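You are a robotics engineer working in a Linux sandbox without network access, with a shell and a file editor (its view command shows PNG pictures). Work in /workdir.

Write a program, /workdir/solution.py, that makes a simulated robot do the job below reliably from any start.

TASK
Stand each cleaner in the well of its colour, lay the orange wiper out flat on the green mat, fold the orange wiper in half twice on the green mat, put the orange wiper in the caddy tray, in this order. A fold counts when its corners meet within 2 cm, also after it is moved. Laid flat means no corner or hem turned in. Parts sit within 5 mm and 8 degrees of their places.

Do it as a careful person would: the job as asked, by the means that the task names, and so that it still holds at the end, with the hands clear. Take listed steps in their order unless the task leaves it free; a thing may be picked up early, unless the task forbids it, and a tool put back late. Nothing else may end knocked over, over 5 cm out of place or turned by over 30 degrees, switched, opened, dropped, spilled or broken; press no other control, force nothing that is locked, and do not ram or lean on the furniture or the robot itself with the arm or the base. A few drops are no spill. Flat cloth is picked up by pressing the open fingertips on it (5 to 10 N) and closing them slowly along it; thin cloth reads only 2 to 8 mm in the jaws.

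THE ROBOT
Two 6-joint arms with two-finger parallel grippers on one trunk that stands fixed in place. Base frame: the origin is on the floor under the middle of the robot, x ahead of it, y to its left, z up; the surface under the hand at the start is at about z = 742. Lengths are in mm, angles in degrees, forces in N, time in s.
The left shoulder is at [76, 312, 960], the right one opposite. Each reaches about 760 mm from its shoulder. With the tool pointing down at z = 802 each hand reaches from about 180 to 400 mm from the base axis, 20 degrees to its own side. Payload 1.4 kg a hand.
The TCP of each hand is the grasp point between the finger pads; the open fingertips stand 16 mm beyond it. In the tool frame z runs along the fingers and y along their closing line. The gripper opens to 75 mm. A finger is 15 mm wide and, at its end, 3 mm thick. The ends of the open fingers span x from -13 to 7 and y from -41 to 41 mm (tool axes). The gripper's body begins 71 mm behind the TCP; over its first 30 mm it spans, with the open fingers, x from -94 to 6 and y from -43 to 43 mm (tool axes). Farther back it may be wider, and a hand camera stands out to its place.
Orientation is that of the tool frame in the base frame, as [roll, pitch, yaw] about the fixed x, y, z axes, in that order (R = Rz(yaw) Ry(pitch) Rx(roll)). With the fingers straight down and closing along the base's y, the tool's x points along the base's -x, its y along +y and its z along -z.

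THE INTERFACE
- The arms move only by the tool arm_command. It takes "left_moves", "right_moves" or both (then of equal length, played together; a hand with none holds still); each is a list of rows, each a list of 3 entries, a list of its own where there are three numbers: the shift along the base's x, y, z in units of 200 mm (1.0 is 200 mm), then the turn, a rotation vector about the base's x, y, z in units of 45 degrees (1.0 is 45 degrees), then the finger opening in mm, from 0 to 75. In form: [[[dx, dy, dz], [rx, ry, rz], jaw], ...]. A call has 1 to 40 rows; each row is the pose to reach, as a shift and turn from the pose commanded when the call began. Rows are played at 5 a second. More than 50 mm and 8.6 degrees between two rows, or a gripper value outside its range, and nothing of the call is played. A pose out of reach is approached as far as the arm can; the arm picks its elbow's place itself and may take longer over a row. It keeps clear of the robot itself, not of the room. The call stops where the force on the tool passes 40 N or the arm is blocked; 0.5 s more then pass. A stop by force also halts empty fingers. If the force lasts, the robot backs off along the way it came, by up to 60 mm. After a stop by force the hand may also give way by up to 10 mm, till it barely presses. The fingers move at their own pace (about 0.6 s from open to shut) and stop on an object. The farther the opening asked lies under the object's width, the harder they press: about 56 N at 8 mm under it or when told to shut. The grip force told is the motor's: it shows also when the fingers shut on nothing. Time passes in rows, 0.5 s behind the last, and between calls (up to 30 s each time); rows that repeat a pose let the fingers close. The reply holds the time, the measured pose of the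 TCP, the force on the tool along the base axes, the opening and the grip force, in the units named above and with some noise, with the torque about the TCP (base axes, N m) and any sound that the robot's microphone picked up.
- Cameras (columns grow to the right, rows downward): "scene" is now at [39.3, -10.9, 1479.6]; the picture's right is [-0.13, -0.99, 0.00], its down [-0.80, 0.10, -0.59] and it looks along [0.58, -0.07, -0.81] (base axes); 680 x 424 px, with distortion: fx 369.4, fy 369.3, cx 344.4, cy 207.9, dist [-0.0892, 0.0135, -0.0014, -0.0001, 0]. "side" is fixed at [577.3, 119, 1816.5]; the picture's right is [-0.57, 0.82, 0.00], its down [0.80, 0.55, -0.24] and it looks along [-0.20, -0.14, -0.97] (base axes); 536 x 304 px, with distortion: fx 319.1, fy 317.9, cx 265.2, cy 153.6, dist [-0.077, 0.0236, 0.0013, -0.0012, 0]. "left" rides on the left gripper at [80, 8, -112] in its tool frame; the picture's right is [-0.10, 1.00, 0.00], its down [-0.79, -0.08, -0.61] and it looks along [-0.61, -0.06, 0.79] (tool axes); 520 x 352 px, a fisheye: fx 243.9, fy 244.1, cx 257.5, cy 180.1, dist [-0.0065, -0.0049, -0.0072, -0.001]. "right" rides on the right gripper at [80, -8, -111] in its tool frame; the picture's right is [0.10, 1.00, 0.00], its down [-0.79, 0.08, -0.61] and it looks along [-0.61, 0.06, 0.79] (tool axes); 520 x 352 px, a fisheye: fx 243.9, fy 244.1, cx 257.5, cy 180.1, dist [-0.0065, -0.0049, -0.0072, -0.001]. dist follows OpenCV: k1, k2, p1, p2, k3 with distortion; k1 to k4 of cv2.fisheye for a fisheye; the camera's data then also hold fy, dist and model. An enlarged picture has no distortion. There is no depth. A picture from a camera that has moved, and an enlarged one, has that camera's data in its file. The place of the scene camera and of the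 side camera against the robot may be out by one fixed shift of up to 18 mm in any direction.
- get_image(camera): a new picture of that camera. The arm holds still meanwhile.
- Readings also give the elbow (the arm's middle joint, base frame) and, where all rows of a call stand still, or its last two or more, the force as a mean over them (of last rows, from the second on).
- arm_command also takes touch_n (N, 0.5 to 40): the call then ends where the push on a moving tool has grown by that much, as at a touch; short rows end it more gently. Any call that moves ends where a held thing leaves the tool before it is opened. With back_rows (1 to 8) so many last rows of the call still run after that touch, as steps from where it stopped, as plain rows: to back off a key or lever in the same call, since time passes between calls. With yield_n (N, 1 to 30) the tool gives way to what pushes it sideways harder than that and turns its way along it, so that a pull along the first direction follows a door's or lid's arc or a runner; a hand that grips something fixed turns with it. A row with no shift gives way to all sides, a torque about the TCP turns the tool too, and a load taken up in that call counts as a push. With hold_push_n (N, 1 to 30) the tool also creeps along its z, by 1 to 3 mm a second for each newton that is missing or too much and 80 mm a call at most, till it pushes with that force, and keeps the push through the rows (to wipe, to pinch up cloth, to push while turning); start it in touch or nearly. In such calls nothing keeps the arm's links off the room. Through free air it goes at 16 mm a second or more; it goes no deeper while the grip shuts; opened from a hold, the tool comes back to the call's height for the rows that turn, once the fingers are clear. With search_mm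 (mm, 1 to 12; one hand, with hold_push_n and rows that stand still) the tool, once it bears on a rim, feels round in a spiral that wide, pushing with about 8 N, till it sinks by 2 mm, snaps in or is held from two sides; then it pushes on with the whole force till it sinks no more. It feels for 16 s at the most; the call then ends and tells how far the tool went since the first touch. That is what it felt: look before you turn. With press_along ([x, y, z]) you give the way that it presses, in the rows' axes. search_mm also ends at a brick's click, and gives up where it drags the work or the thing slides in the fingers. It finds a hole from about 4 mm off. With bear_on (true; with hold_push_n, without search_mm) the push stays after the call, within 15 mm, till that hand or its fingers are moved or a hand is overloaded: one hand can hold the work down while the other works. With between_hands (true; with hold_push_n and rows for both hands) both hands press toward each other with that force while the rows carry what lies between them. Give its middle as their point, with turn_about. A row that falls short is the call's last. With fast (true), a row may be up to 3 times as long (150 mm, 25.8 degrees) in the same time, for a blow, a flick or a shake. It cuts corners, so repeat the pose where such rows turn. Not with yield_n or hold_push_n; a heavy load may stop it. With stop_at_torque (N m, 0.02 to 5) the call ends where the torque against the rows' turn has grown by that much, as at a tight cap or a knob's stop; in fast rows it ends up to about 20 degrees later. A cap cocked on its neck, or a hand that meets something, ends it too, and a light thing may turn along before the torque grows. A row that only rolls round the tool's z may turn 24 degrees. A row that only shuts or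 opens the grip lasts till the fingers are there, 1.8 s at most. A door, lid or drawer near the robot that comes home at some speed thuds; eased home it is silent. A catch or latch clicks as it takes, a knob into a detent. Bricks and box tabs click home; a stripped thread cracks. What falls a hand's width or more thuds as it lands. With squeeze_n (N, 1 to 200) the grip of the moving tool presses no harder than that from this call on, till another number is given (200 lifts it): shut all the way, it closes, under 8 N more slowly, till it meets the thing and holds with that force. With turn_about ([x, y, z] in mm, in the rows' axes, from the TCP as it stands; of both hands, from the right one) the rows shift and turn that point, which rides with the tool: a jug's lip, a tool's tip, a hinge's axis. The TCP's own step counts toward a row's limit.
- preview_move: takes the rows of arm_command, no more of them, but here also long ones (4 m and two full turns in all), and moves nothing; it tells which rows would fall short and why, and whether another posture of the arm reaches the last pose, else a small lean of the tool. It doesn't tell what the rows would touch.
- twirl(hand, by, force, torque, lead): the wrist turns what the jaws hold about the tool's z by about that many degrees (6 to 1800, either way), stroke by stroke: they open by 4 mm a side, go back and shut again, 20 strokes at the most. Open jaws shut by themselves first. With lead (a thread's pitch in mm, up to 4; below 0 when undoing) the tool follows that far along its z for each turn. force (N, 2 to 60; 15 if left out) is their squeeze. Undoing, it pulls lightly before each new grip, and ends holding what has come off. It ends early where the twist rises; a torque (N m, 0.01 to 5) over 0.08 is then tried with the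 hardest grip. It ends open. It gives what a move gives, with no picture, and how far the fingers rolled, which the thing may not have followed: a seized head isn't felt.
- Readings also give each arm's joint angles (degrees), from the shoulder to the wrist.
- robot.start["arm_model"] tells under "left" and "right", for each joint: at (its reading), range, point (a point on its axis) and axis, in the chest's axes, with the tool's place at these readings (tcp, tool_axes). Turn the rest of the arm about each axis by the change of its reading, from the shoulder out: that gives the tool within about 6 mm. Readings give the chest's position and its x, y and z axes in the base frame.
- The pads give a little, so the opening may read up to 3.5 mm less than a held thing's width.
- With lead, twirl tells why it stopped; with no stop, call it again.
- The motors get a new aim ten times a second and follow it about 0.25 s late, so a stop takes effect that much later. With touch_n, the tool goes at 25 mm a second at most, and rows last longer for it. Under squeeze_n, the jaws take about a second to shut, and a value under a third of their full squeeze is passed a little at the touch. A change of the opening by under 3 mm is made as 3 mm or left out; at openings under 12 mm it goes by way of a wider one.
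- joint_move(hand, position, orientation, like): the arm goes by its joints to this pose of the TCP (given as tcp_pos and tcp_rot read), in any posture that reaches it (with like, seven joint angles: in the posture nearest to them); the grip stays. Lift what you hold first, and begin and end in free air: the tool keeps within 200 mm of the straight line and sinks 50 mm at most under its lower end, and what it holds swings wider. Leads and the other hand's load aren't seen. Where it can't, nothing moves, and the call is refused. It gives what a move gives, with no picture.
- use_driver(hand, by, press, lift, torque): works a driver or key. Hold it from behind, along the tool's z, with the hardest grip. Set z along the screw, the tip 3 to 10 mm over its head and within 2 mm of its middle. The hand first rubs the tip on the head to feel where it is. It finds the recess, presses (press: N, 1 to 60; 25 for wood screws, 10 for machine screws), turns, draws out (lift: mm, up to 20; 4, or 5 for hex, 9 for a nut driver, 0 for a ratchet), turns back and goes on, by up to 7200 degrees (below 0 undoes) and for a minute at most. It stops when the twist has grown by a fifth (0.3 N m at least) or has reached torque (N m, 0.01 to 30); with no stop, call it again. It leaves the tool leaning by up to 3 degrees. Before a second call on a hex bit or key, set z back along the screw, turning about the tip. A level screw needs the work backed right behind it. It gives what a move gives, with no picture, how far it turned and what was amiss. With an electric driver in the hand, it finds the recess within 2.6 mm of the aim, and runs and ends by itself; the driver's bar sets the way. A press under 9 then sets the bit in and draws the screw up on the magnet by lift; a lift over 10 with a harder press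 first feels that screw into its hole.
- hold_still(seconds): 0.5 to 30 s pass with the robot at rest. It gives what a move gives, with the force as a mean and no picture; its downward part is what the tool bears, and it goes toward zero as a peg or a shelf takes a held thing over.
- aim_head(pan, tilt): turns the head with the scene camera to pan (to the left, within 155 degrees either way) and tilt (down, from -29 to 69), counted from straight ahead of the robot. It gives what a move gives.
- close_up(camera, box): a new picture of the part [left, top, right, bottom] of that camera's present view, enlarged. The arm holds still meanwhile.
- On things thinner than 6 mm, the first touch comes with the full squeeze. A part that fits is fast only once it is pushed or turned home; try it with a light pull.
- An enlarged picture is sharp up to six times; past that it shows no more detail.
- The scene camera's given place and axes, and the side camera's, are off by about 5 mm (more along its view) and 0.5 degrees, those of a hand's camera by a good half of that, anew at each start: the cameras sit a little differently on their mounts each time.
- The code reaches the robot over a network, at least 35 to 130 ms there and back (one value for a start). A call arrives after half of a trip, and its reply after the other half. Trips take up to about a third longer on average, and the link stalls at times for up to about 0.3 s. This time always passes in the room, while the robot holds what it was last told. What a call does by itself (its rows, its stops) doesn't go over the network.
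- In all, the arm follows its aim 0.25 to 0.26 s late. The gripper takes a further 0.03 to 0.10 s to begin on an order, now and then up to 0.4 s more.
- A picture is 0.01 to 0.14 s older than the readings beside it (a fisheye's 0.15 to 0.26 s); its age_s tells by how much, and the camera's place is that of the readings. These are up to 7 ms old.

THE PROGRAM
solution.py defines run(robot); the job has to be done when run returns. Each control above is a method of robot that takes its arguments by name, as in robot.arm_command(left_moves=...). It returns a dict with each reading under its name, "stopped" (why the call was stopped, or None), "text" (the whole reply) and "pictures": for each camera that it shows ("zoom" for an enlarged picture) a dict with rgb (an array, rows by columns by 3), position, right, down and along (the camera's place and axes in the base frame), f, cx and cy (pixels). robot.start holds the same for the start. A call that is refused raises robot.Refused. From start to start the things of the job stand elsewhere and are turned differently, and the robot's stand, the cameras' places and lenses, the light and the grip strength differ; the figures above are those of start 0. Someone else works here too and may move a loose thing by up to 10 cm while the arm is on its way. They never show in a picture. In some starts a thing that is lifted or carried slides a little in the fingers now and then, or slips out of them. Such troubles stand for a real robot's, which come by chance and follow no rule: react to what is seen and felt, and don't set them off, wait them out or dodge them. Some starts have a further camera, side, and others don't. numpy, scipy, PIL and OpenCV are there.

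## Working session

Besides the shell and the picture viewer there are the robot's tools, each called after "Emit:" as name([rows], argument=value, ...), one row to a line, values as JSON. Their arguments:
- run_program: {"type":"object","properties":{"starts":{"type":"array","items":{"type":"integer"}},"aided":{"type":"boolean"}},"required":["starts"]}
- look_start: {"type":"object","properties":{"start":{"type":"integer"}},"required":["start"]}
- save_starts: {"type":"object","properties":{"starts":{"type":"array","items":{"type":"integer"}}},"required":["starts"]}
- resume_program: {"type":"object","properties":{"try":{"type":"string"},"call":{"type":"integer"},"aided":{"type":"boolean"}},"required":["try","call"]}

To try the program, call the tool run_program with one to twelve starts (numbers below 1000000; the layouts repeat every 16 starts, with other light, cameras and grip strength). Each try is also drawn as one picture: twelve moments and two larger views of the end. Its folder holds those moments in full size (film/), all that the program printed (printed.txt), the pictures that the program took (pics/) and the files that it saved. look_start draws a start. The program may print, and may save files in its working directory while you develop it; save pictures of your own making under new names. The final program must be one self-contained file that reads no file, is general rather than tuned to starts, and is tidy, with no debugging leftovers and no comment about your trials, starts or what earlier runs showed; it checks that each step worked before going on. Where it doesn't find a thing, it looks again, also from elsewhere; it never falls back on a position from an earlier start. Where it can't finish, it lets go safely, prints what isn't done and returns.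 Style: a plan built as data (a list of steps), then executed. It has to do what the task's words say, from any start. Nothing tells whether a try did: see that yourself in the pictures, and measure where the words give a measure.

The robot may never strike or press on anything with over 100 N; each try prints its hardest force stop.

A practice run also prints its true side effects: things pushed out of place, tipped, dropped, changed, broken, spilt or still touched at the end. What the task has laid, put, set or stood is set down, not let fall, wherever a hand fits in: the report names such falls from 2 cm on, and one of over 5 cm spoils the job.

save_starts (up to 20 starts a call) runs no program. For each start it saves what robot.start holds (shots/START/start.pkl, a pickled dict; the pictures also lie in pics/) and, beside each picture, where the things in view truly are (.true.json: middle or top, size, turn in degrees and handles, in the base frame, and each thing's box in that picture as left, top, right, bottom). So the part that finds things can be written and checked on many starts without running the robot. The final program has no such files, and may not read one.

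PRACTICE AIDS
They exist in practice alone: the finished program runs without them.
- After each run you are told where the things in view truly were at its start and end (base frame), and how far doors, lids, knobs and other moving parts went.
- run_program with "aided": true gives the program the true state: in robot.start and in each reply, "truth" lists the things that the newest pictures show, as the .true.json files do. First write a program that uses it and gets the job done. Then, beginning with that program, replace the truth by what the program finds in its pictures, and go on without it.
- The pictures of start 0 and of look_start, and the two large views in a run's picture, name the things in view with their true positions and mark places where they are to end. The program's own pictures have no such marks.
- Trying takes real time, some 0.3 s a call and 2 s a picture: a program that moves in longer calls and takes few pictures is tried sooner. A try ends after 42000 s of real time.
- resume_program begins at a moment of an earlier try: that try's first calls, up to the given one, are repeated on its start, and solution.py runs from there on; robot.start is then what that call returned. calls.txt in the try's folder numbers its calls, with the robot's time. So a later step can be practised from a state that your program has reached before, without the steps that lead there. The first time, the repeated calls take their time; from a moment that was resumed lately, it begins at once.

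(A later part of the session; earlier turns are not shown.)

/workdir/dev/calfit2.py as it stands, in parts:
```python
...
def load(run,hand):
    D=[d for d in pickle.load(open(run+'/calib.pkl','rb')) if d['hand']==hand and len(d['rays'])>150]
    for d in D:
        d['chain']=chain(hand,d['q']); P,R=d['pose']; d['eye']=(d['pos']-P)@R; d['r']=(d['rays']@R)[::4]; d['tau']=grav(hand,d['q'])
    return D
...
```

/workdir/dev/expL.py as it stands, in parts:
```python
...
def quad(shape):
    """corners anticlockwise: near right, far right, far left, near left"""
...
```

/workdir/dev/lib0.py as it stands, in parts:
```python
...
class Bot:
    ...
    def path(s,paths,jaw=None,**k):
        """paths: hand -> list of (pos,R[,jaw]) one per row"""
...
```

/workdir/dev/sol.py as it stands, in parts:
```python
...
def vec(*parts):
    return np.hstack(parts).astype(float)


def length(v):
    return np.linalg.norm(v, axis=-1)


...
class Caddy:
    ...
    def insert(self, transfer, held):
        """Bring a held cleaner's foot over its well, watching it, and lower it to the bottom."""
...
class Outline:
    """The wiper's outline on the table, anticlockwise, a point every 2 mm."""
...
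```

View /workdir/v/m.png

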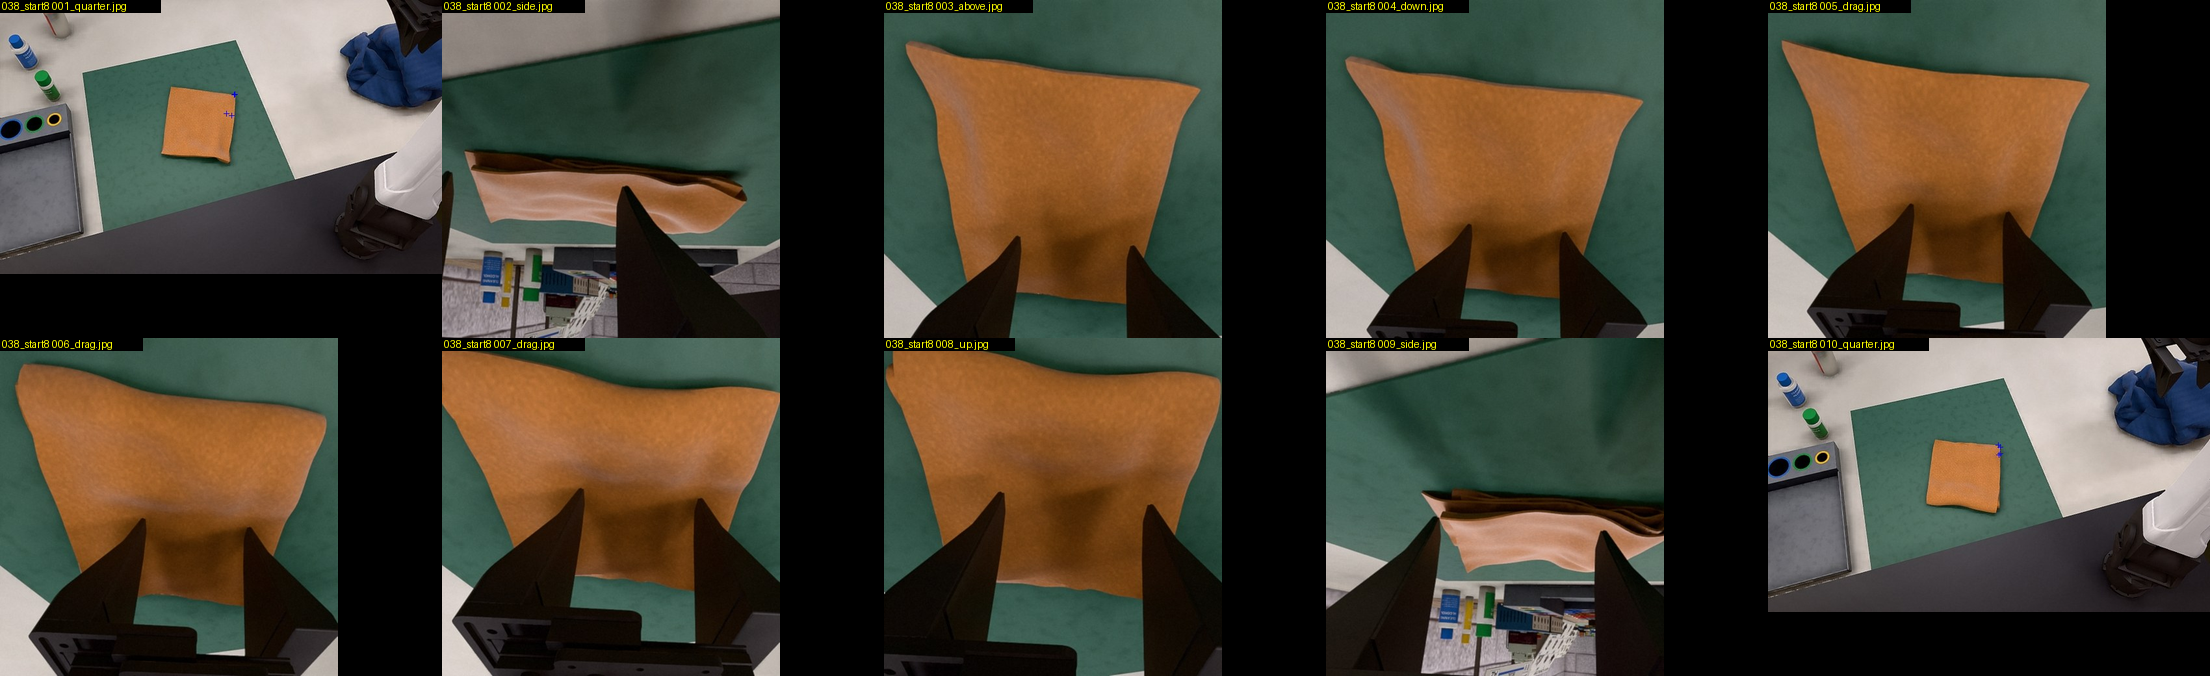

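```bash
cd /workdir
cat dev/expG.py; cat dev/trials.py; cat dev/strip.py
```

```text
def P3(bench, x, y, z): return at_height(bench.on_mat(x, y), MAT_Z + z)
def TC(bench): return np.array(TRUTH('orange wiper')['own_corners']) - vec(TRUTH('green mat')['top'])

def drag(w, shape):
    rig, bench = w.rig, w.bench; X = 365 - bench.mat[0]; b = shape.points; c = shape.middle
    free = np.min([length(b - p) for p in w.last_held], axis=0) if w.last_held else length(b - c) - .5 * np.maximum(b[:, 0] - c[0], 0)
    k = np.argmax(free + .3 * np.clip(shape.bend, 0, 90) - 2 * np.maximum(215 - b[:, 0], 0))
    st = w.stances({'right': Hold(b[k] + shape.inward(k) * 20, heading(shape.inward(k)), 60)})
    if not st: raise Trouble('no stance')
    MARK([b[k]]); left = c[1] < bench.mat[1] - 110
    if w.pinch(st):
        path = [(-320, 420), (-210, 370), (160, 40), (172, 18)] if left else [(170, 410), (60, 360), (-305, 40), (-320, 18)]
        w.carry({'right': [at_height(rig.tip('right'), 950), P3(bench, X, *path[0])]})
        w.carry({'right': [P3(bench, X, *p) for p in path[1:]]})
    w.let_go(['right'])

def corner_hold(shape, k, other, G):
    c, u, v = shape.vertex(k)
    if abs(v @ unit(other - c)) > abs(u @ unit(other - c)): u, v = v, u
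    d = unit(u + v)
    return {0: Hold(c + 14 * d, heading(d), 30, 56, 0), 1: Hold(c + 22 * d, heading(d) + 90, 12, 46, 0), 2: Hold(c + 34 * u + 8 * v, heading(u), 12, 50, 1),
            3: Hold(c + 11 * u + 24 * v, heading(v), 12, 46, 1), 4: Hold(c + 30 * d, heading(d), 12, 46, 1)}[G]

def pairs(w, shape, G):
    found = []
    for k, flaw in shape.corners():
        free = min([280] + [length(shape[k] - p) for p in w.last_held])
        for way in (1, -1):
            end, worth = shape.straight_from(k, way)
            free2 = min([280] + [length(shape[end] - p) for p in w.last_held]); skew = abs(wrap(heading(shape[end] - shape[k]) - 90, 180))
            found.append((0.3 * worth + 0.2 * free + 0.12 * free2 - flaw - 0.15 * skew, k, end, flaw, worth, free))
    for score, k, end, flaw, worth, free in sorted(found, reverse=True):
        if score < 60: break
        along = unit(shape[end] - shape[k]); holds = []
        for j, o in ((k, end), (end, k)):
            if shape.bend[j] > 45: holds.append(corner_hold(shape, j, shape[o], G))
            else: holds.append(Hold(shape[j] + 8 * shape.inward(j) - (25 if shape.bend[j] < -10 else 0) * along, heading(along) + 90, 45))
        if length(holds[0].spot - holds[1].spot) < 95: continue
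        holds.sort(key=lambda h: -h.spot[1])
        for order in (holds, holds[::-1]):
            line = heading(order[0].spot - order[1].spot)
            st = abs(wrap(line - 90)) < 85 and w.stances(dict(zip(HANDS, order)))
            if st:
                LOG('PAIR score', score, 'flaw', flaw, 'worth', worth, 'free', free, 'len', length(shape[end] - shape[k]), 'bend', shape.bend[k], shape.bend[end], 'line', line)
                MARK([h.spot for h in holds]); return st

def lay(w, st, G, R, flip, watch):
    rig, bench = w.rig, w.bench; X = lambda x: x - bench.mat[0]; c0 = TC(bench)
    ids = [np.argmin(length(c0[:, :2] + bench.mat - (tip_of(st[h].pose) + st[h].shift)[:2])) for h in HANDS]
    body = np.sign(c0[:, 0].mean() + bench.mat[0] - np.mean([st[h].pose.pos[0] for h in HANDS]))
    held = w.pinch(st)
    if len(held) < 2:
        LOG('MISS', held); rig.move({h: shifted(rig.pose(h), -12 * UP) for h in HANDS}); w.let_go(HANDS); w.last_held = []; return
    def both(lst, az=None, step=36):
        w.carry({h: [P3(bench, x, y + SIDE[h] * gap / 2, z) for x, y, gap, z in lst] for h in HANDS}, az, step)
    gap = length(rig.tip('left') - rig.tip('right')); turned = wrap(90 - heading(rig.tip('left') - rig.tip('right')))
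    now = {h: heading(-leftward(rig.pose(h).rot[:2, 1])) + turned for h in HANDS}
    way = -1 if G == 0 else (body if flip else -body)
    az = {'left': -85, 'right': 85 if now['right'] > -10 else -85}
    if G in (1, 2): az = {h: np.clip(now[h], -100, 70) for h in HANDS} if G == 2 or not flip else {h: -now[h] if abs(now[h]) < 60 else now[h] for h in HANDS}
    w.carry({h: [at_height(rig.tip(h), MAT_Z + 120)] for h in HANDS})
    top = np.hypot(285, max(265 - gap, 0)) + 20
    both([(X(430), max(125 - gap / 2, 0), gap - 8, top)], az)
    gap = w.stretch() - 3; y = max(125 - gap / 2, 0); depth = np.hypot(280, max(265 - gap, 0)); ws = [rig.width(h) for h in HANDS]
    start = min(215, X(600)) if way < 0 else max(-200, X(215)); end = 140 if way > 0 else -140 if gap > 220 else max(-140, X(262))
    both([(start, y, gap, depth + 10)], step=25); rig.wait(.8); SHOT(rig.look('scene'), 'hang'); LOG('hang', rig.tip('left') - vec(bench.mat, 742), TC(bench).round().tolist())
    h = {1: 24, 2: 12, 3: 12}[R]
    path = [(start + 55 * way, y, gap, depth - 15), (end - 35 * way, y, gap, h + 16), (end, y, gap, h)]
    if watch:
        for p in [path[0]] + list(np.linspace(path[0], path[1], 6)[1:]) + [path[2]]:
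            both([p], step=24); SHOT(rig.look('right'), 'watch'); LOG('watch', rig.tip('left') - vec(bench.mat, 742), TC(bench).round().tolist())
    else: both(path, step=26)
    c1 = TC(bench); tips = [rig.tip(h) - vec(bench.mat, 742) for h in HANDS]
    if R == 2 and G:
        rig.stand(dict.fromkeys(HANDS, vec([0] * 7, np.linspace(0, 50, 8), 50)), hold_push_n=4, press_along=[0, 0, -1])
        rig.move({h: shifted(rig.pose(h), 30 * UP) for h in HANDS}, step=15); w.let_go(HANDS, 50)
    elif R == 3 and G:
        rig.try_move({h: shifted(rig.pose(h), vec(way * 18, SIDE[h] * 20, 0)) for h in HANDS}, step=8, jaws=dict.fromkeys(HANDS, 16)); w.let_go(HANDS, 16)
    else: w.let_go(HANDS, 45)
    return dict(ids=ids, way=way, gap=gap, ws=ws, tips=tips, c1=c1, c0=c0)

def run2(robot):
    rig, bench, w = setup(robot); rng = np.random.default_rng(START + 50); last = None; trials = []; watched = False
    for step in range(16):
        shape = w.outline(f's{step}' + (f' G{last["G"]}R{last["R"]}F{last["flip"]}' if last and last['G'] else ''))
        if last: last.update(c2=TC(bench), open=TRUTH('orange wiper')['lies_open'], step=step); trials.append(last); KEEP('trials', trials); last = None
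        if rig.state['t'] > 370: break
        G = rng.choice([1, 2, 3, 3, 4, 4]) if shape.share > .66 else 0; R = rng.choice([1, 2, 3]) if G else 1; flip = rng.choice([0, 1])
        try:
            st = step and pairs(w, shape, G)
            if st:
                watch = G and not watched and START % 3 == 0; watched = watched or watch
                last = lay(w, st, G, R, flip, watch)
                if last: last.update(G=G, R=R, flip=flip, share=shape.share)
            else: drag(w, shape)
        except Trouble as e:
            LOG('TROUBLE', e); HAND('left'); HAND('right')
            held = w.holding()
            if held: rig.try_move({h: bench.aloft(h, at_height(rig.tip(h), 790), rig.pose(h).rot) for h in held})
            w.let_go(HANDS); w.last_held = []
import pickle,glob,sys,numpy as np
np.set_printoptions(precision=0,suppress=True,linewidth=220)
rows=[]
for f in sorted(glob.glob(f'runs/{sys.argv[1]}_start*/trials.pkl'),key=lambda x:int(x.split('start')[1].split('/')[0])):
    for t in pickle.load(open(f,'rb')):
        rows.append((t['G'],t['R'],t['flip'],f.split('start')[1].split('/')[0],t))
for G,R,F,s,t in sorted(rows,key=lambda r:r[:3]):
    if not G: continue
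    c1,c2,ids=t['c1'],t['c2'],t['ids']; oth=[i for i in range(4) if i not in ids]
    print(f"G{G}R{R}F{F} s{s:>2}/{t['step']:<2} way{t['way']:+.0f} sh{t['share']:.2f}->{t['open']:.2f} gap{t['gap']:.0f} w{t['ws']}",'rel',*[(c1[i]-t['tips'][k])*[t['way'],1-2*k,1] for k,i in enumerate(ids)],'end',*[(c2[i]-t['tips'][k]*[1,1,0])*[t['way'],1-2*k,1] for k,i in enumerate(ids)],'far',*[np.round([(c2[i,0]-t['tips'][0][0])*-t['way'],c2[i,2]]) for i in oth])
"""top-down strips of the outline pictures: strip.py run cols scale starts...  (one row a start)"""
import sys,glob,pickle; sys.path.insert(0,'/workdir/dev')
from sol import *
from PIL import Image
def loadshot(f):
    d=pickle.load(open(f,'rb')); p=Picture.__new__(Picture); p.__dict__.update(d['pic']); p.rgb=cv2.imdecode(d['png'],1); return p,d
def topdown(f,scale=.42,ext=(-210,220,-290,230)):
    p,d=loadshot(f); mat=d['extra']['mat']
    xs=np.arange(ext[1],ext[0],-1/scale); ys=np.arange(ext[3],ext[2],-1/scale); G=np.stack(np.meshgrid(xs,ys,indexing='ij'),-1)+mat
    px=p.pixels(at_height(G,745.)).astype('f4'); im=cv2.remap(cv2.GaussianBlur(p.rgb,(0,0),.4/scale*.6),px[...,0],px[...,1],cv2.INTER_LINEAR)
    to=lambda q:(int(round((ext[3]-(q[1]-mat[1]))*scale)),int(round((ext[1]-(q[0]-mat[0]))*scale)))
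    t=d['truth'].get('orange wiper')
    if t and 'green mat' in d['truth']:
        off=mat-d['truth']['green mat']['top'][:2]
        for i,c in enumerate(t['own_corners']): cv2.circle(im,to(vec(c[:2])+off),2,[(255,0,0),(0,0,255),(120,0,0),(0,200,255)][i],-1)
    for q in d['extra'].get('spots',[]): cv2.drawMarker(im,to(q),(0,0,0),cv2.MARKER_TILTED_CROSS,6,1)
    cv2.putText(im,f.split('/')[1].split('start')[1]+' '+f.split('/')[-1][4:-4]+(' %d%%'%(t['lies_open']*(100 if t['lies_open']<=1.01 else 1)) if t else ''),(2,11),0,.38,(0,0,0),1)
    return im,to,d
def shots(run,s): return [f for f in sorted(glob.glob(f'runs/{run}_start{s}/my/*.pkl')) if (pickle.load(open(f,'rb'))['extra'] or {}).get('mat') is not None]
def grid(rows,cols):
    blank=next(r for r in rows if r)[0]*0; out=[]
    for r in rows:
        r=r+[blank]*(-len(r)%cols); out+=[np.hstack(r[i:i+cols]) for i in range(0,len(r),cols)]
    Image.fromarray(np.vstack(out)).save('v/m.png')
if __name__=='__main__':
    run=sys.argv[1]; a,b=map(int,sys.argv[2].split(':')); scale=float(sys.argv[3])
    starts=sys.argv[4:] or sorted((x.split('start')[1] for x in glob.glob(f'runs/{run}_start*')),key=int)
    rows=[[topdown(f,scale)[0] for f in shots(run,s)[a:b or None]] for s in starts]
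    grid(rows,max(map(len,rows)))
```

```bash
cd /workdir && python dev/trials.py 013 | grep "^G[34]" | cut -c1-200; python dev/strip.py 013 0:0 0.36
```

```text
G3R1F0 s 1/5  way+1 sh0.86->0.93 gap271 w[1.1, 2.0] rel [ 2. -3.  6.] [-0.  8.  6.] end [16. 10. 12.] [12.  5.  8.] far [235.  12.] [254.   1.]
G3R1F0 s14/4  way+1 sh0.85->0.99 gap285 w[1.6, 1.3] rel [-5. 10.  6.] [-2.  4. -5.] end [15.  5.  4.] [11.  4.  3.] far [281.   1.] [267.  21.]
G3R1F1 s 2/8  way+1 sh0.97->0.98 gap283 w[1.7, 1.7] rel [  4. -14.  18.] [-6. -6.  0.] end [ 37. -13.   1.] [40.  5.  7.] far [243.   7.] [236.   8.]
G3R1F1 s 4/8  way-1 sh0.87->0.35 gap265 w[1.5, 0.0] rel [-0. 13.  5.] [-236. -340.   -0.] end [ 7. 10. 15.] [-235. -340.   23.] far [184.   2.] [249.   1.]
G3R1F1 s 6/3  way-1 sh0.83->0.98 gap260 w[1.9, 1.6] rel [ 4. 14. -2.] [ 1. 18. -4.] end [26. 13. 13.] [15. 17. 12.] far [282.   1.] [250.  11.]
G3R1F1 s 8/7  way-1 sh0.84->1.00 gap245 w[1.5, 2.3] rel [ -6. -13.  11.] [ 6.  7. -3.] end [24. 37.  4.] [30. 11. 14.] far [258.  10.] [265.   1.]
G3R2F0 s 7/6  way-1 sh0.95->0.91 gap275 w[1.9, 3.2] rel [-0.  0. -7.] [-19.   6.   4.] end [4. 4. 1.] [-5.  4.  1.] far [254.  12.] [237.   1.]
G3R2F0 s11/11 way-1 sh0.89->0.97 gap252 w[1.6, 2.2] rel [0. 3. 1.] [ 1. 18.  4.] end [10.  3.  1.] [14. 18.  7.] far [275.   5.] [276.  16.]
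G3R3F1 s 6/8  way-1 sh0.86->0.89 gap267 w[1.6, 1.9] rel [ -5. -14.   4.] [ 1. 18. -8.] end [ 13. -14.  14.] [ 3. 18. 14.] far [253.  10.] [257.   1.]
G3R3F1 s 7/4  way-1 sh0.96->0.99 gap273 w[1.6, 2.2] rel [1. 5. 6.] [-19.  13.  -8.] end [15.  6.  1.] [-2. 13. 15.] far [282.   8.] [284.   1.]
G3R3F1 s 8/3  way-1 sh0.73->0.99 gap265 w[1.9, 2.7] rel [ 3.  8. -1.] [ 6.  7. -4.] end [14. 17.  1.] [21.  6. 16.] far [256.   7.] [278.   1.]
G3R3F1 s 8/5  way+1 sh0.85->0.91 gap269 w[2.7, 1.5] rel [-2.  0. -4.] [-7.  8. 11.] end [12. 10. 11.] [13. 10.  1.] far [277.   1.] [234.  17.]
G3R3F1 s14/9  way-1 sh0.91->0.97 gap270 w[1.6, 1.8] rel [ 2.  1. -3.] [ 4. -0. 16.] end [15.  5.  2.] [27. 10.  1.] far [277.   1.] [260.   4.]
G4R1F0 s 1/7  way+1 sh0.82->0.97 gap239 w[2.3, 1.8] rel [-3. 17. 12.] [3. 4. 3.] end [26. 24.  7.] [ 8. 18.  8.] far [252.   6.] [270.  24.]
G4R1F0 s 2/7  way+1 sh0.88->0.98 gap214 w[1.5, 1.9] rel [ 7. 43.  9.] [-2.  6.  4.] end [14. 50.  5.] [ 8. 11.  2.] far [250.  16.] [273.   1.]
G4R1F0 s 6/9  way+1 sh0.88->0.96 gap267 w[2.2, 2.9] rel [-4.  3. 16.] [-0. -7. -2.] end [24.  6. 17.] [23. -3.  1.] far [244.  17.] [246.   1.]
G4R1F1 s 3/5  way-1 sh0.90->0.74 gap253 w[2.1, 2.3] rel [ 3. 21.  1.] [-3. -4.  5.] end [-11.  26.   1.] [-33.  -7.  10.] far [158.  13.] [253.   3.]
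G4R1F1 s 3/8  way+1 sh0.67->0.78 gap238 w[2.7, 1.9] rel [-19.  -1.  31.] [ -4. -12.   8.] end [-1. -4. 27.] [-13.   9.  23.] far [186.   1.] [197.   1.]
G4R1F1 s 4/7  way-1 sh0.82->0.88 gap244 w[2.7, 2.3] rel [ 5. 17. 19.] [-1.  2. -7.] end [21. 15. 46.] [-6.  4. 18.] far [256.   4.] [234.   1.]
G4R1F1 s 5/8  way+1 sh0.93->0.72 gap227 w[2.2, 1.8] rel [-3.  9. -3.] [ 0. -1. -3.] end [-12.  16.  10.] [-14.  15.  12.] far [178.   7.] [241.   1.]
G4R2F0 s 0/5  way+1 sh0.79->0.95 gap273 w[1.4, 1.8] rel [-4.  1.  4.] [ 16. -17.   7.] end [ 5.  3. 14.] [31. -8. 14.] far [271.  10.] [244.  11.]
G4R2F0 s 2/9  way-1 sh0.97->0.89 gap229 w[1.7, 2.5] rel [2. 4. 2.] [-1.  8.  9.] end [30. 11. 15.] [-15.  20.  10.] far [232.   5.] [246.   6.]
G4R2F0 s 3/6  way+1 sh0.72->0.88 gap234 w[2.1, 1.9] rel [-20.  12.  13.] [ 1. -1. 12.] end [ 3. 23. 13.] [16. 16.  3.] far [220.  13.] [246.   9.]
G4R2F0 s 7/5  way+1 sh0.97->0.95 gap255 w[2.2, 2.2] rel [ 5. -9.  7.] [-5. -1.  1.] end [21.  5. 14.] [5. 3. 1.] far [254.  13.] [270.   1.]
G4R2F1 s 1/8  way+1 sh0.97->0.80 gap239 w[1.8, 1.8] rel [ 1. 21. 12.] [ -8. -10.  20.] end [-11.  30.  28.] [-23. -21.  12.] far [195.   1.] [213.   5.]
G4R2F1 s 6/4  way-1 sh0.96->0.85 gap253 w[2.2, 1.9] rel [-3.  2. 18.] [-0. -8. -4.] end [ 0.  8. 26.] [-9.  9. 20.] far [257.   3.] [236.   1.]
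G4R2F1 s 8/11 way+1 sh0.70->0.76 gap250 w[1.5, 1.5] rel [-1. -5.  9.] [-5.  2.  3.] end [14. -5.  5.] [-2. 18.  5.] far [186.   1.] [251.   1.]
G4R2F1 s11/4  way-1 sh0.89->0.97 gap240 w[2.4, 1.9] rel [-1.  1. 12.] [-4. -3.  7.] end [19. 17.  8.] [25. 18. 10.] far [247.   1.] [264.   1.]
G4R2F1 s11/10 way+1 sh0.76->0.90 gap267 w[1.1, 1.6] rel [ 1. -9. 13.] [ 0. -3. 13.] end [ 21. -18.  15.] [17.  9. 13.] far [249.   1.] [255.   4.]
G4R3F0 s 0/6  way-1 sh0.94->0.99 gap229 w[1.8, 1.8] rel [ -4. -12.  11.] [ 2. 14. -2.] end [17. 36.  6.] [ 6. 18.  1.] far [265.  15.] [277.  11.]
G4R3F0 s 7/8  way-1 sh0.91->0.88 gap232 w[2.4, 1.9] rel [-4. -2. -5.] [-17.  -0.   5.] end [ 9. 41.  1.] [13.  9.  9.] far [242.   7.] [223.   1.]
G4R3F0 s11/5  way+1 sh0.96->0.95 gap251 w[1.9, 1.9] rel [ 1. -3.  5.] [ 1. -0. -3.] end [24. 12.  1.] [19. 12.  1.] far [257.   8.] [250.   1.]
G4R3F0 s11/8  way+1 sh0.96->0.98 gap256 w[1.9, 2.2] rel [-0. -3.  5.] [ 1. -0. -5.] end [19. 11.  1.] [22. 11.  1.] far [252.  11.] [268.   1.]
G4R3F1 s 3/9  way+1 sh0.77->0.76 gap263 w[2.5, 1.9] rel [ 3. -5.  2.] [-24. -11.  -1.] end [37. 16. 19.] [-26.  -8.   5.] far [189.   1.] [188.   1.]
```

View /workdir/v/m.png

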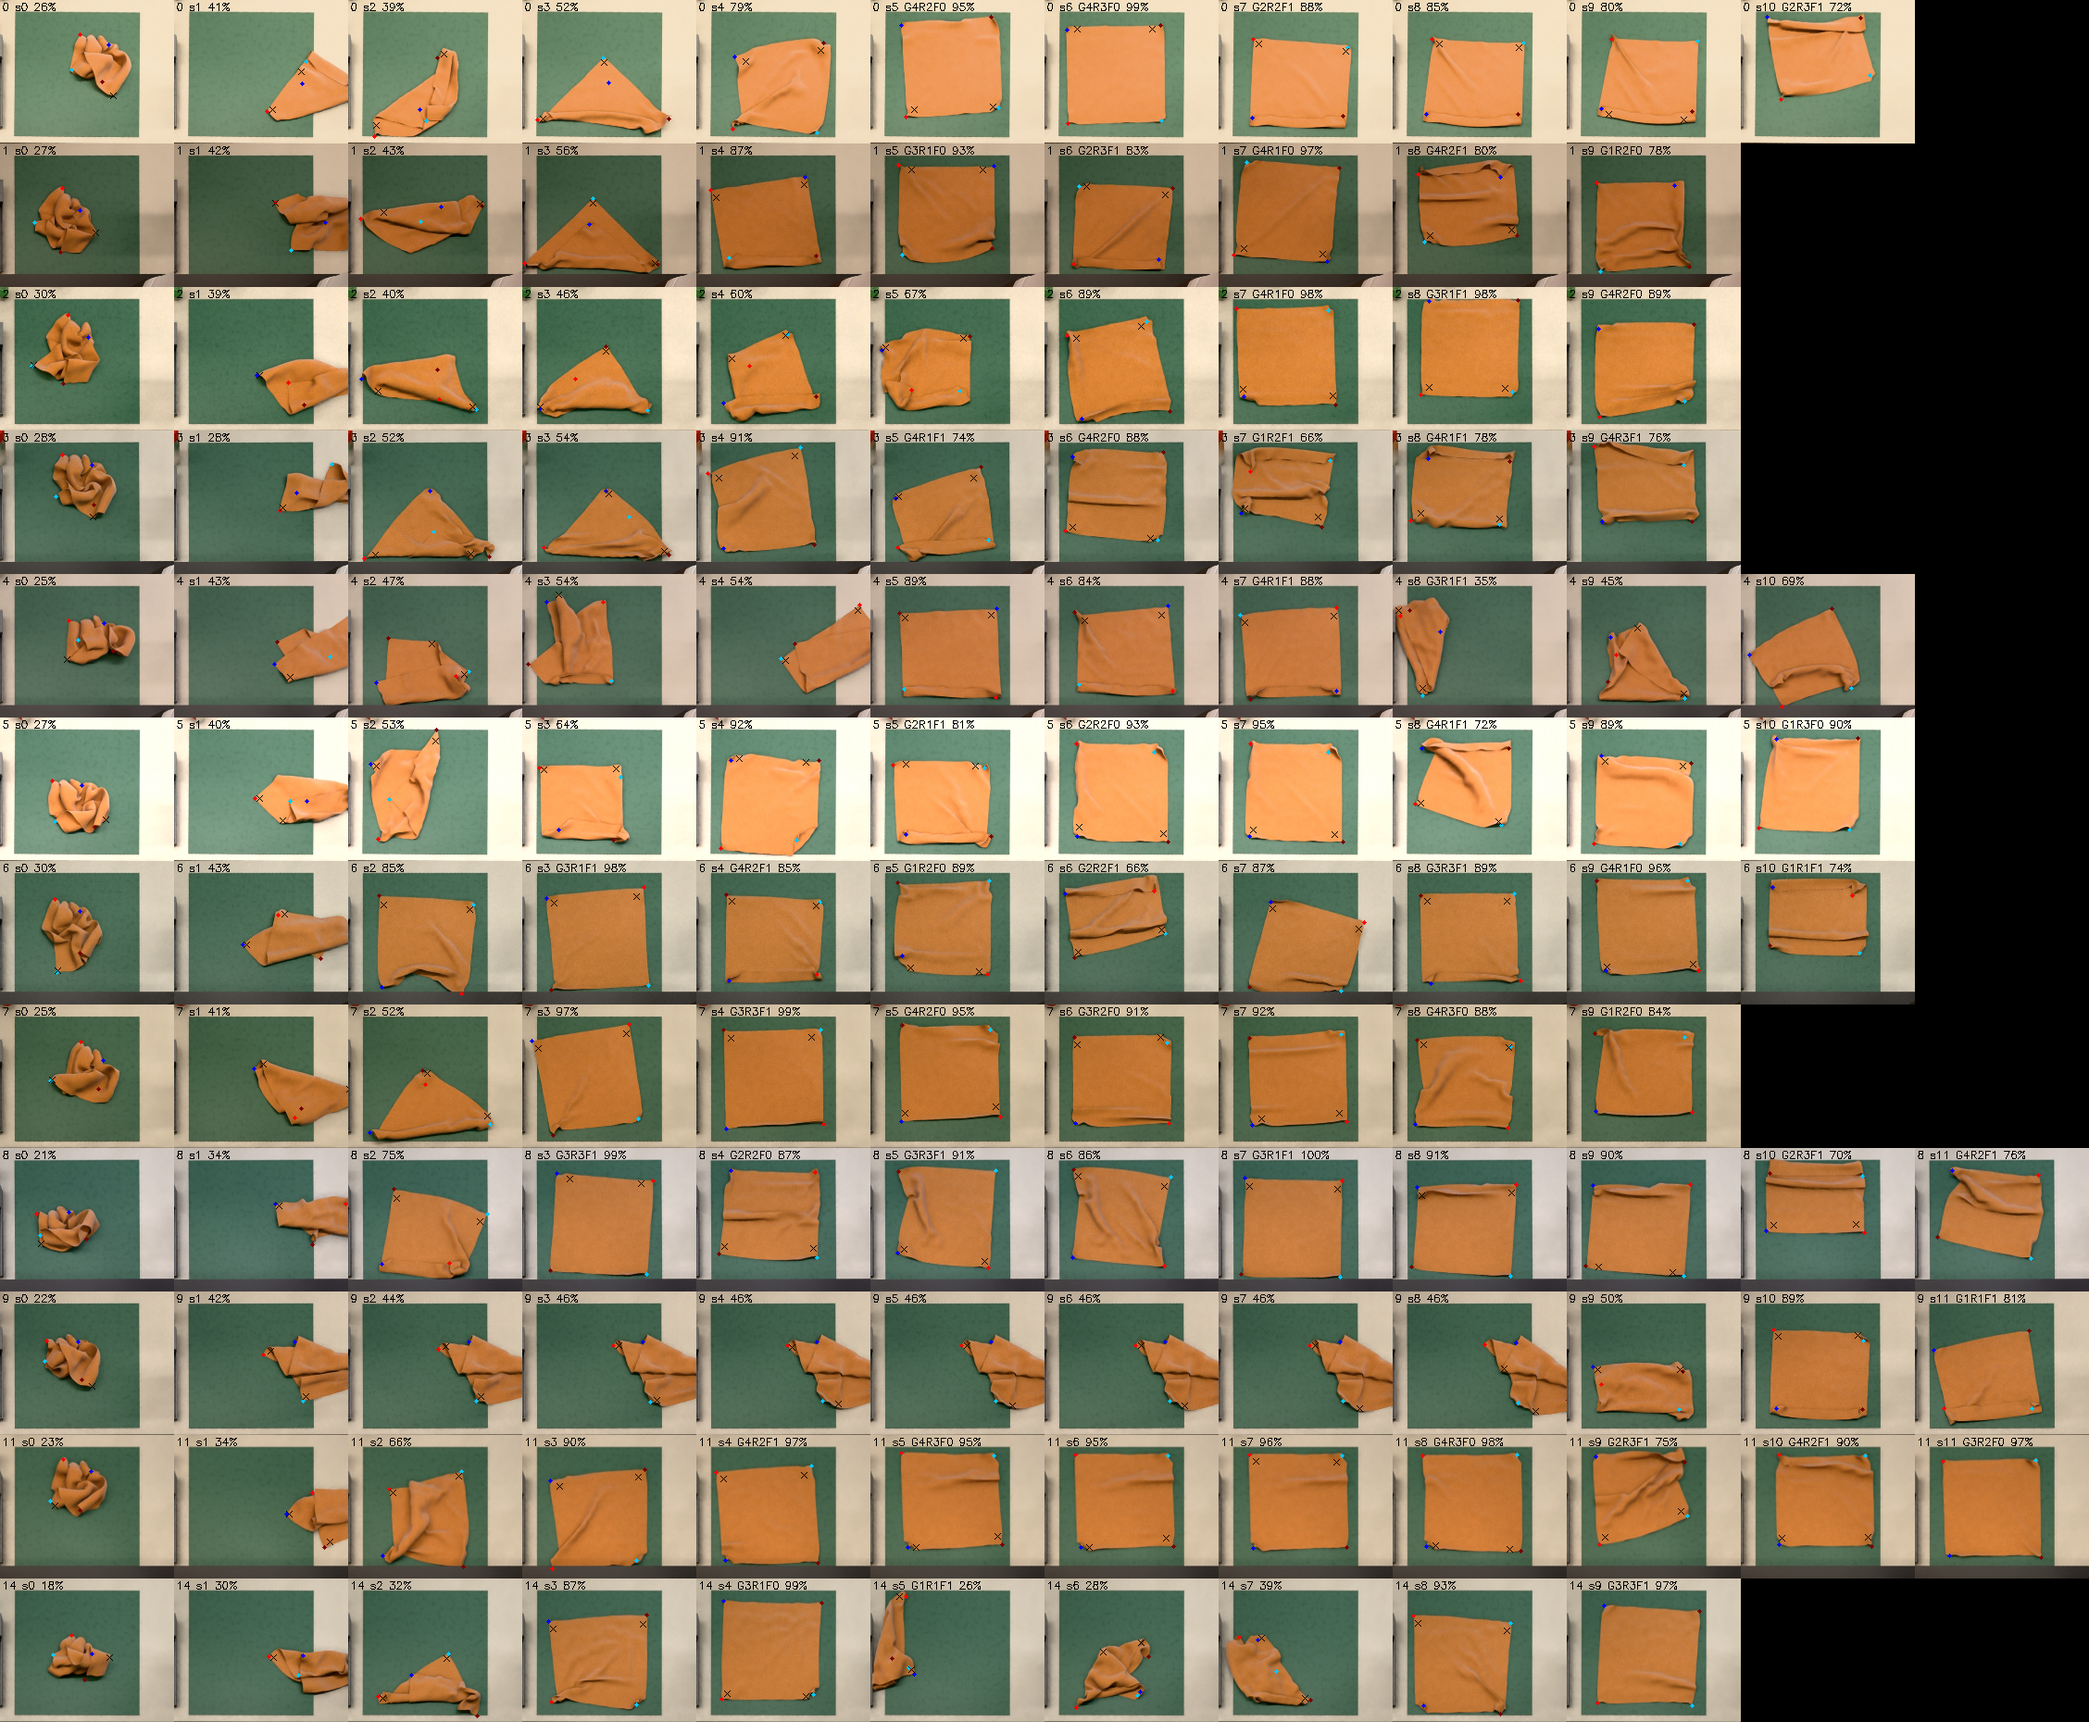

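```bash
cd /workdir && grep -h "MISS\|TROUBLE" runs/013_*/dev.log | cut -c1-120 | sed 's/^\[[^]]*\]//' | sort | uniq -c | sort -rn | head; grep -A4 -m2 PAIR runs/013_start9/dev.log | cut -c1-160; cat > dev/flatcheck.py <<'E'
import sys; sys.path.insert(0,'/workdir/dev')
from strip import *
exec(open('/workdir/dev/expL.py').read().split('def lead')[0])
rows=[]
for f in sorted(glob.glob('runs/013_*/my/*_s*.pkl')):
    d=pickle.load(open(f,'rb')); t=d['truth']['orange wiper']
    if t['lies_open']<.93: continue
    s=Outline(d['extra']['border']); q=quad(s); off=d['extra']['mat']-d['truth']['green mat']['top'][:2]; c=np.array(t['own_corners'])+vec(off,0)
    c=c[[np.argmin(length(c[:,:2]-p)) for p in q]]
    rows.append((t['lies_open'],f.split('start')[1][:13],round(s.share,3),length(q-np.roll(q,-1,0)).round(),length(c-np.roll(c,-1,0)).round(),vec([length(s.points-p).min() for p in q]).round(),c[:,2]-742,(q.mean(0)-c[:,:2].mean(0)).round(),t['top_z']))
for r in sorted(rows,key=lambda r:-r[0]): print(*r)
E
python dev/flatcheck.py
```

```text
     11  MISS ['right']
      5  MISS ['left']
      1  MISS []
[42 t71] PAIR score 108.1 flaw 6.7 worth 177.8 free 179.7 len 187.9 bend 78.9 86.8 line 37.2
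[45 t80] down [ 438.9 -251.1  744. ] left tip [ 439.2 -249.9  744.5] az -45.0 lean 40.1 F [-6.2, 7.7, 9.1] w 55.9 0.1
[45 t80] down [ 300.6 -356.2  744. ] right tip [ 300.6 -355.8  748.5] az 44.6 lean 19.9 F [-1.6, 0.1, 6.9] w 56.2 0.0
[46 t93] shut left tip [ 444.6 -248.   743.7] az -44.2 lean 40.6 F [-4.5, 8.4, 7.1] w 0.0 6.0
[46 t93] shut right tip [ 312.7 -363.1  748. ] az 45.3 lean 20.4 F [-2.2, -2.0, 9.4] w 2.2 54.0
--
[51 t102] PAIR score 108.3 flaw 30.9 worth 194.1 free 280 len 196.7 bend 53.7 97.7 line 34.9
[55 t112] down [ 451.7 -253.   744. ] left tip [ 452.7 -254.1  744.7] az -49.5 lean 40.5 F [-1.4, 1.1, 9.0] w 55.9 0.0
[55 t112] down [ 300.5 -358.5  744. ] right tip [ 299.8 -358.3  749.2] az 39.9 lean 15.1 F [0.4, -0.3, 0.7] w 56.2 0.0
[56 t124] shut left tip [ 458.1 -253.2  744.1] az -49.2 lean 41.1 F [-5.1, 8.1, 7.4] w 0.0 6.9
[56 t124] shut right tip [ 306.8 -362.7  747.9] az 40.0 lean 15.7 F [-0.4, -1.0, 7.4] w 2.2 54.0
1.0 8/my/013_s7 G 0.956 [288. 287. 293. 292.] [288. 291. 289. 296.] [10.  2.  3.  8.] [14. 10.  1.  4.] [-4. -1.] 756.0
0.99 0/my/019_s6 G 0.957 [284. 292. 293. 289.] [285. 282. 282. 281.] [7. 4. 6. 8.] [ 1. 11. 15.  6.] [ 1. -4.] 757.0
0.99 14/my/008_s4  0.948 [285. 288. 293. 291.] [279. 295. 296. 276.] [26.  4.  2.  5.] [21.  3.  4.  1.] [-5. -2.] 763.0
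0.99 7/my/008_s4 G 0.944 [278. 294. 287. 292.] [283. 293. 297. 293.] [1. 9. 1. 2.] [15.  1.  8.  1.] [ 2. -1.] 758.0
0.99 8/my/006_s3 G 0.95 [284. 290. 293. 290.] [281. 289. 293. 291.] [10.  2. 10.  4.] [16.  7.  1.  1.] [-2. -0.] 758.0
0.98 11/my/014_s8  0.941 [292. 287. 280. 293.] [290. 282. 271. 283.] [ 9. 15.  3. 17.] [ 1.  1.  1. 11.] [-3. -4.] 759.0
0.98 2/my/013_s7 G 0.945 [291. 290. 289. 289.] [284. 276. 265. 277.] [ 3. 10.  5. 26.] [ 1.  2.  5. 16.] [-4.  0.] 767.0
0.98 2/my/015_s8 G 0.948 [295. 291. 284. 288.] [277. 269. 281. 274.] [15.  7. 10.  7.] [8. 7. 1. 7.] [-3.  1.] 755.0
0.98 6/my/013_s3 G 0.938 [294. 293. 285. 278.] [295. 294. 276. 292.] [3. 7. 6. 7.] [12.  1. 11. 13.] [ 1. -2.] 757.0
0.97 1/my/013_s7 G 0.941 [286. 289. 289. 290.] [283. 278. 280. 281.] [ 9.  1. 17.  6.] [24.  8.  7.  6.] [1. 1.] 766.0
0.97 11/my/008_s4  0.934 [293. 290. 279. 290.] [290. 286. 268. 276.] [ 8. 11.  6. 20.] [10.  1.  1.  8.] [-1. -1.] 755.0
0.97 11/my/020_s11 0.939 [289. 290. 284. 287.] [291. 280. 286. 276.] [1. 9. 3. 7.] [ 7. 16.  5.  1.] [3. 1.] 760.0
0.97 14/my/018_s9  0.935 [268. 293. 295. 291.] [283. 286. 293. 282.] [ 3.  4. 14.  8.] [1. 4. 1. 2.] [3. 2.] 758.0
0.97 7/my/006_s3.p 0.93 [294. 292. 279. 282.] [287. 294. 290. 261.] [16.  2.  5.  1.] [18.  6.  6. 12.] [ 2. -2.] 762.0
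0.96 11/my/012_s7. 0.935 [277. 291. 290. 291.] [276. 278. 280. 279.] [ 6. 14.  8. 17.] [ 2.  1.  1. 11.] [-0. -2.] 759.0
0.96 6/my/025_s9 G 0.917 [265. 291. 293. 292.] [273. 270. 272. 277.] [ 1. 12.  4. 21.] [17.  1. 17.  1.] [-3. -0.] 759.0
0.95 0/my/017_s5 G 0.917 [274. 291. 289. 285.] [275. 269. 276. 278.] [17. 10.  6.  8.] [11. 14. 14. 10.] [-3. -9.] 760.0
0.95 11/my/010_s5  0.926 [270. 289. 293. 294.] [269. 277. 282. 282.] [ 4. 11.  8. 22.] [1. 1. 1. 8.] [-2.  1.] 760.0
0.95 11/my/011_s6. 0.922 [272. 290. 288. 292.] [274. 278. 279. 280.] [ 5. 13.  8. 18.] [ 2.  1.  1. 12.] [ 0. -0.] 758.0
0.95 5/my/013_s7.p 0.908 [291. 269. 284. 293.] [275. 235. 277. 279.] [ 3. 23.  2. 16.] [ 1. 25.  1.  1.] [ 3. -5.] 767.0
0.95 7/my/010_s5 G 0.92 [272. 293. 280. 292.] [261. 264. 291. 296.] [ 4. 19.  6.  2.] [13.  1. 14.  1.] [ 3. -3.] 763.0
0.93 1/my/009_s5 G 0.888 [270. 283. 295. 290.] [246. 286. 270. 269.] [26.  0.  4. 36.] [12.  8. 12.  1.] [-16.   1.] 770.0
0.93 14/my/016_s8. 0.89 [268. 290. 296. 269.] [276. 292. 272. 229.] [ 5.  2.  7. 24.] [15.  9.  3. 13.] [-2.  3.] 760.0
0.93 5/my/012_s6 G 0.887 [290. 267. 289. 282.] [275. 235. 277. 273.] [ 4. 23.  1. 20.] [ 1. 25.  1.  1.] [ 2. -7.] 767.0
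```

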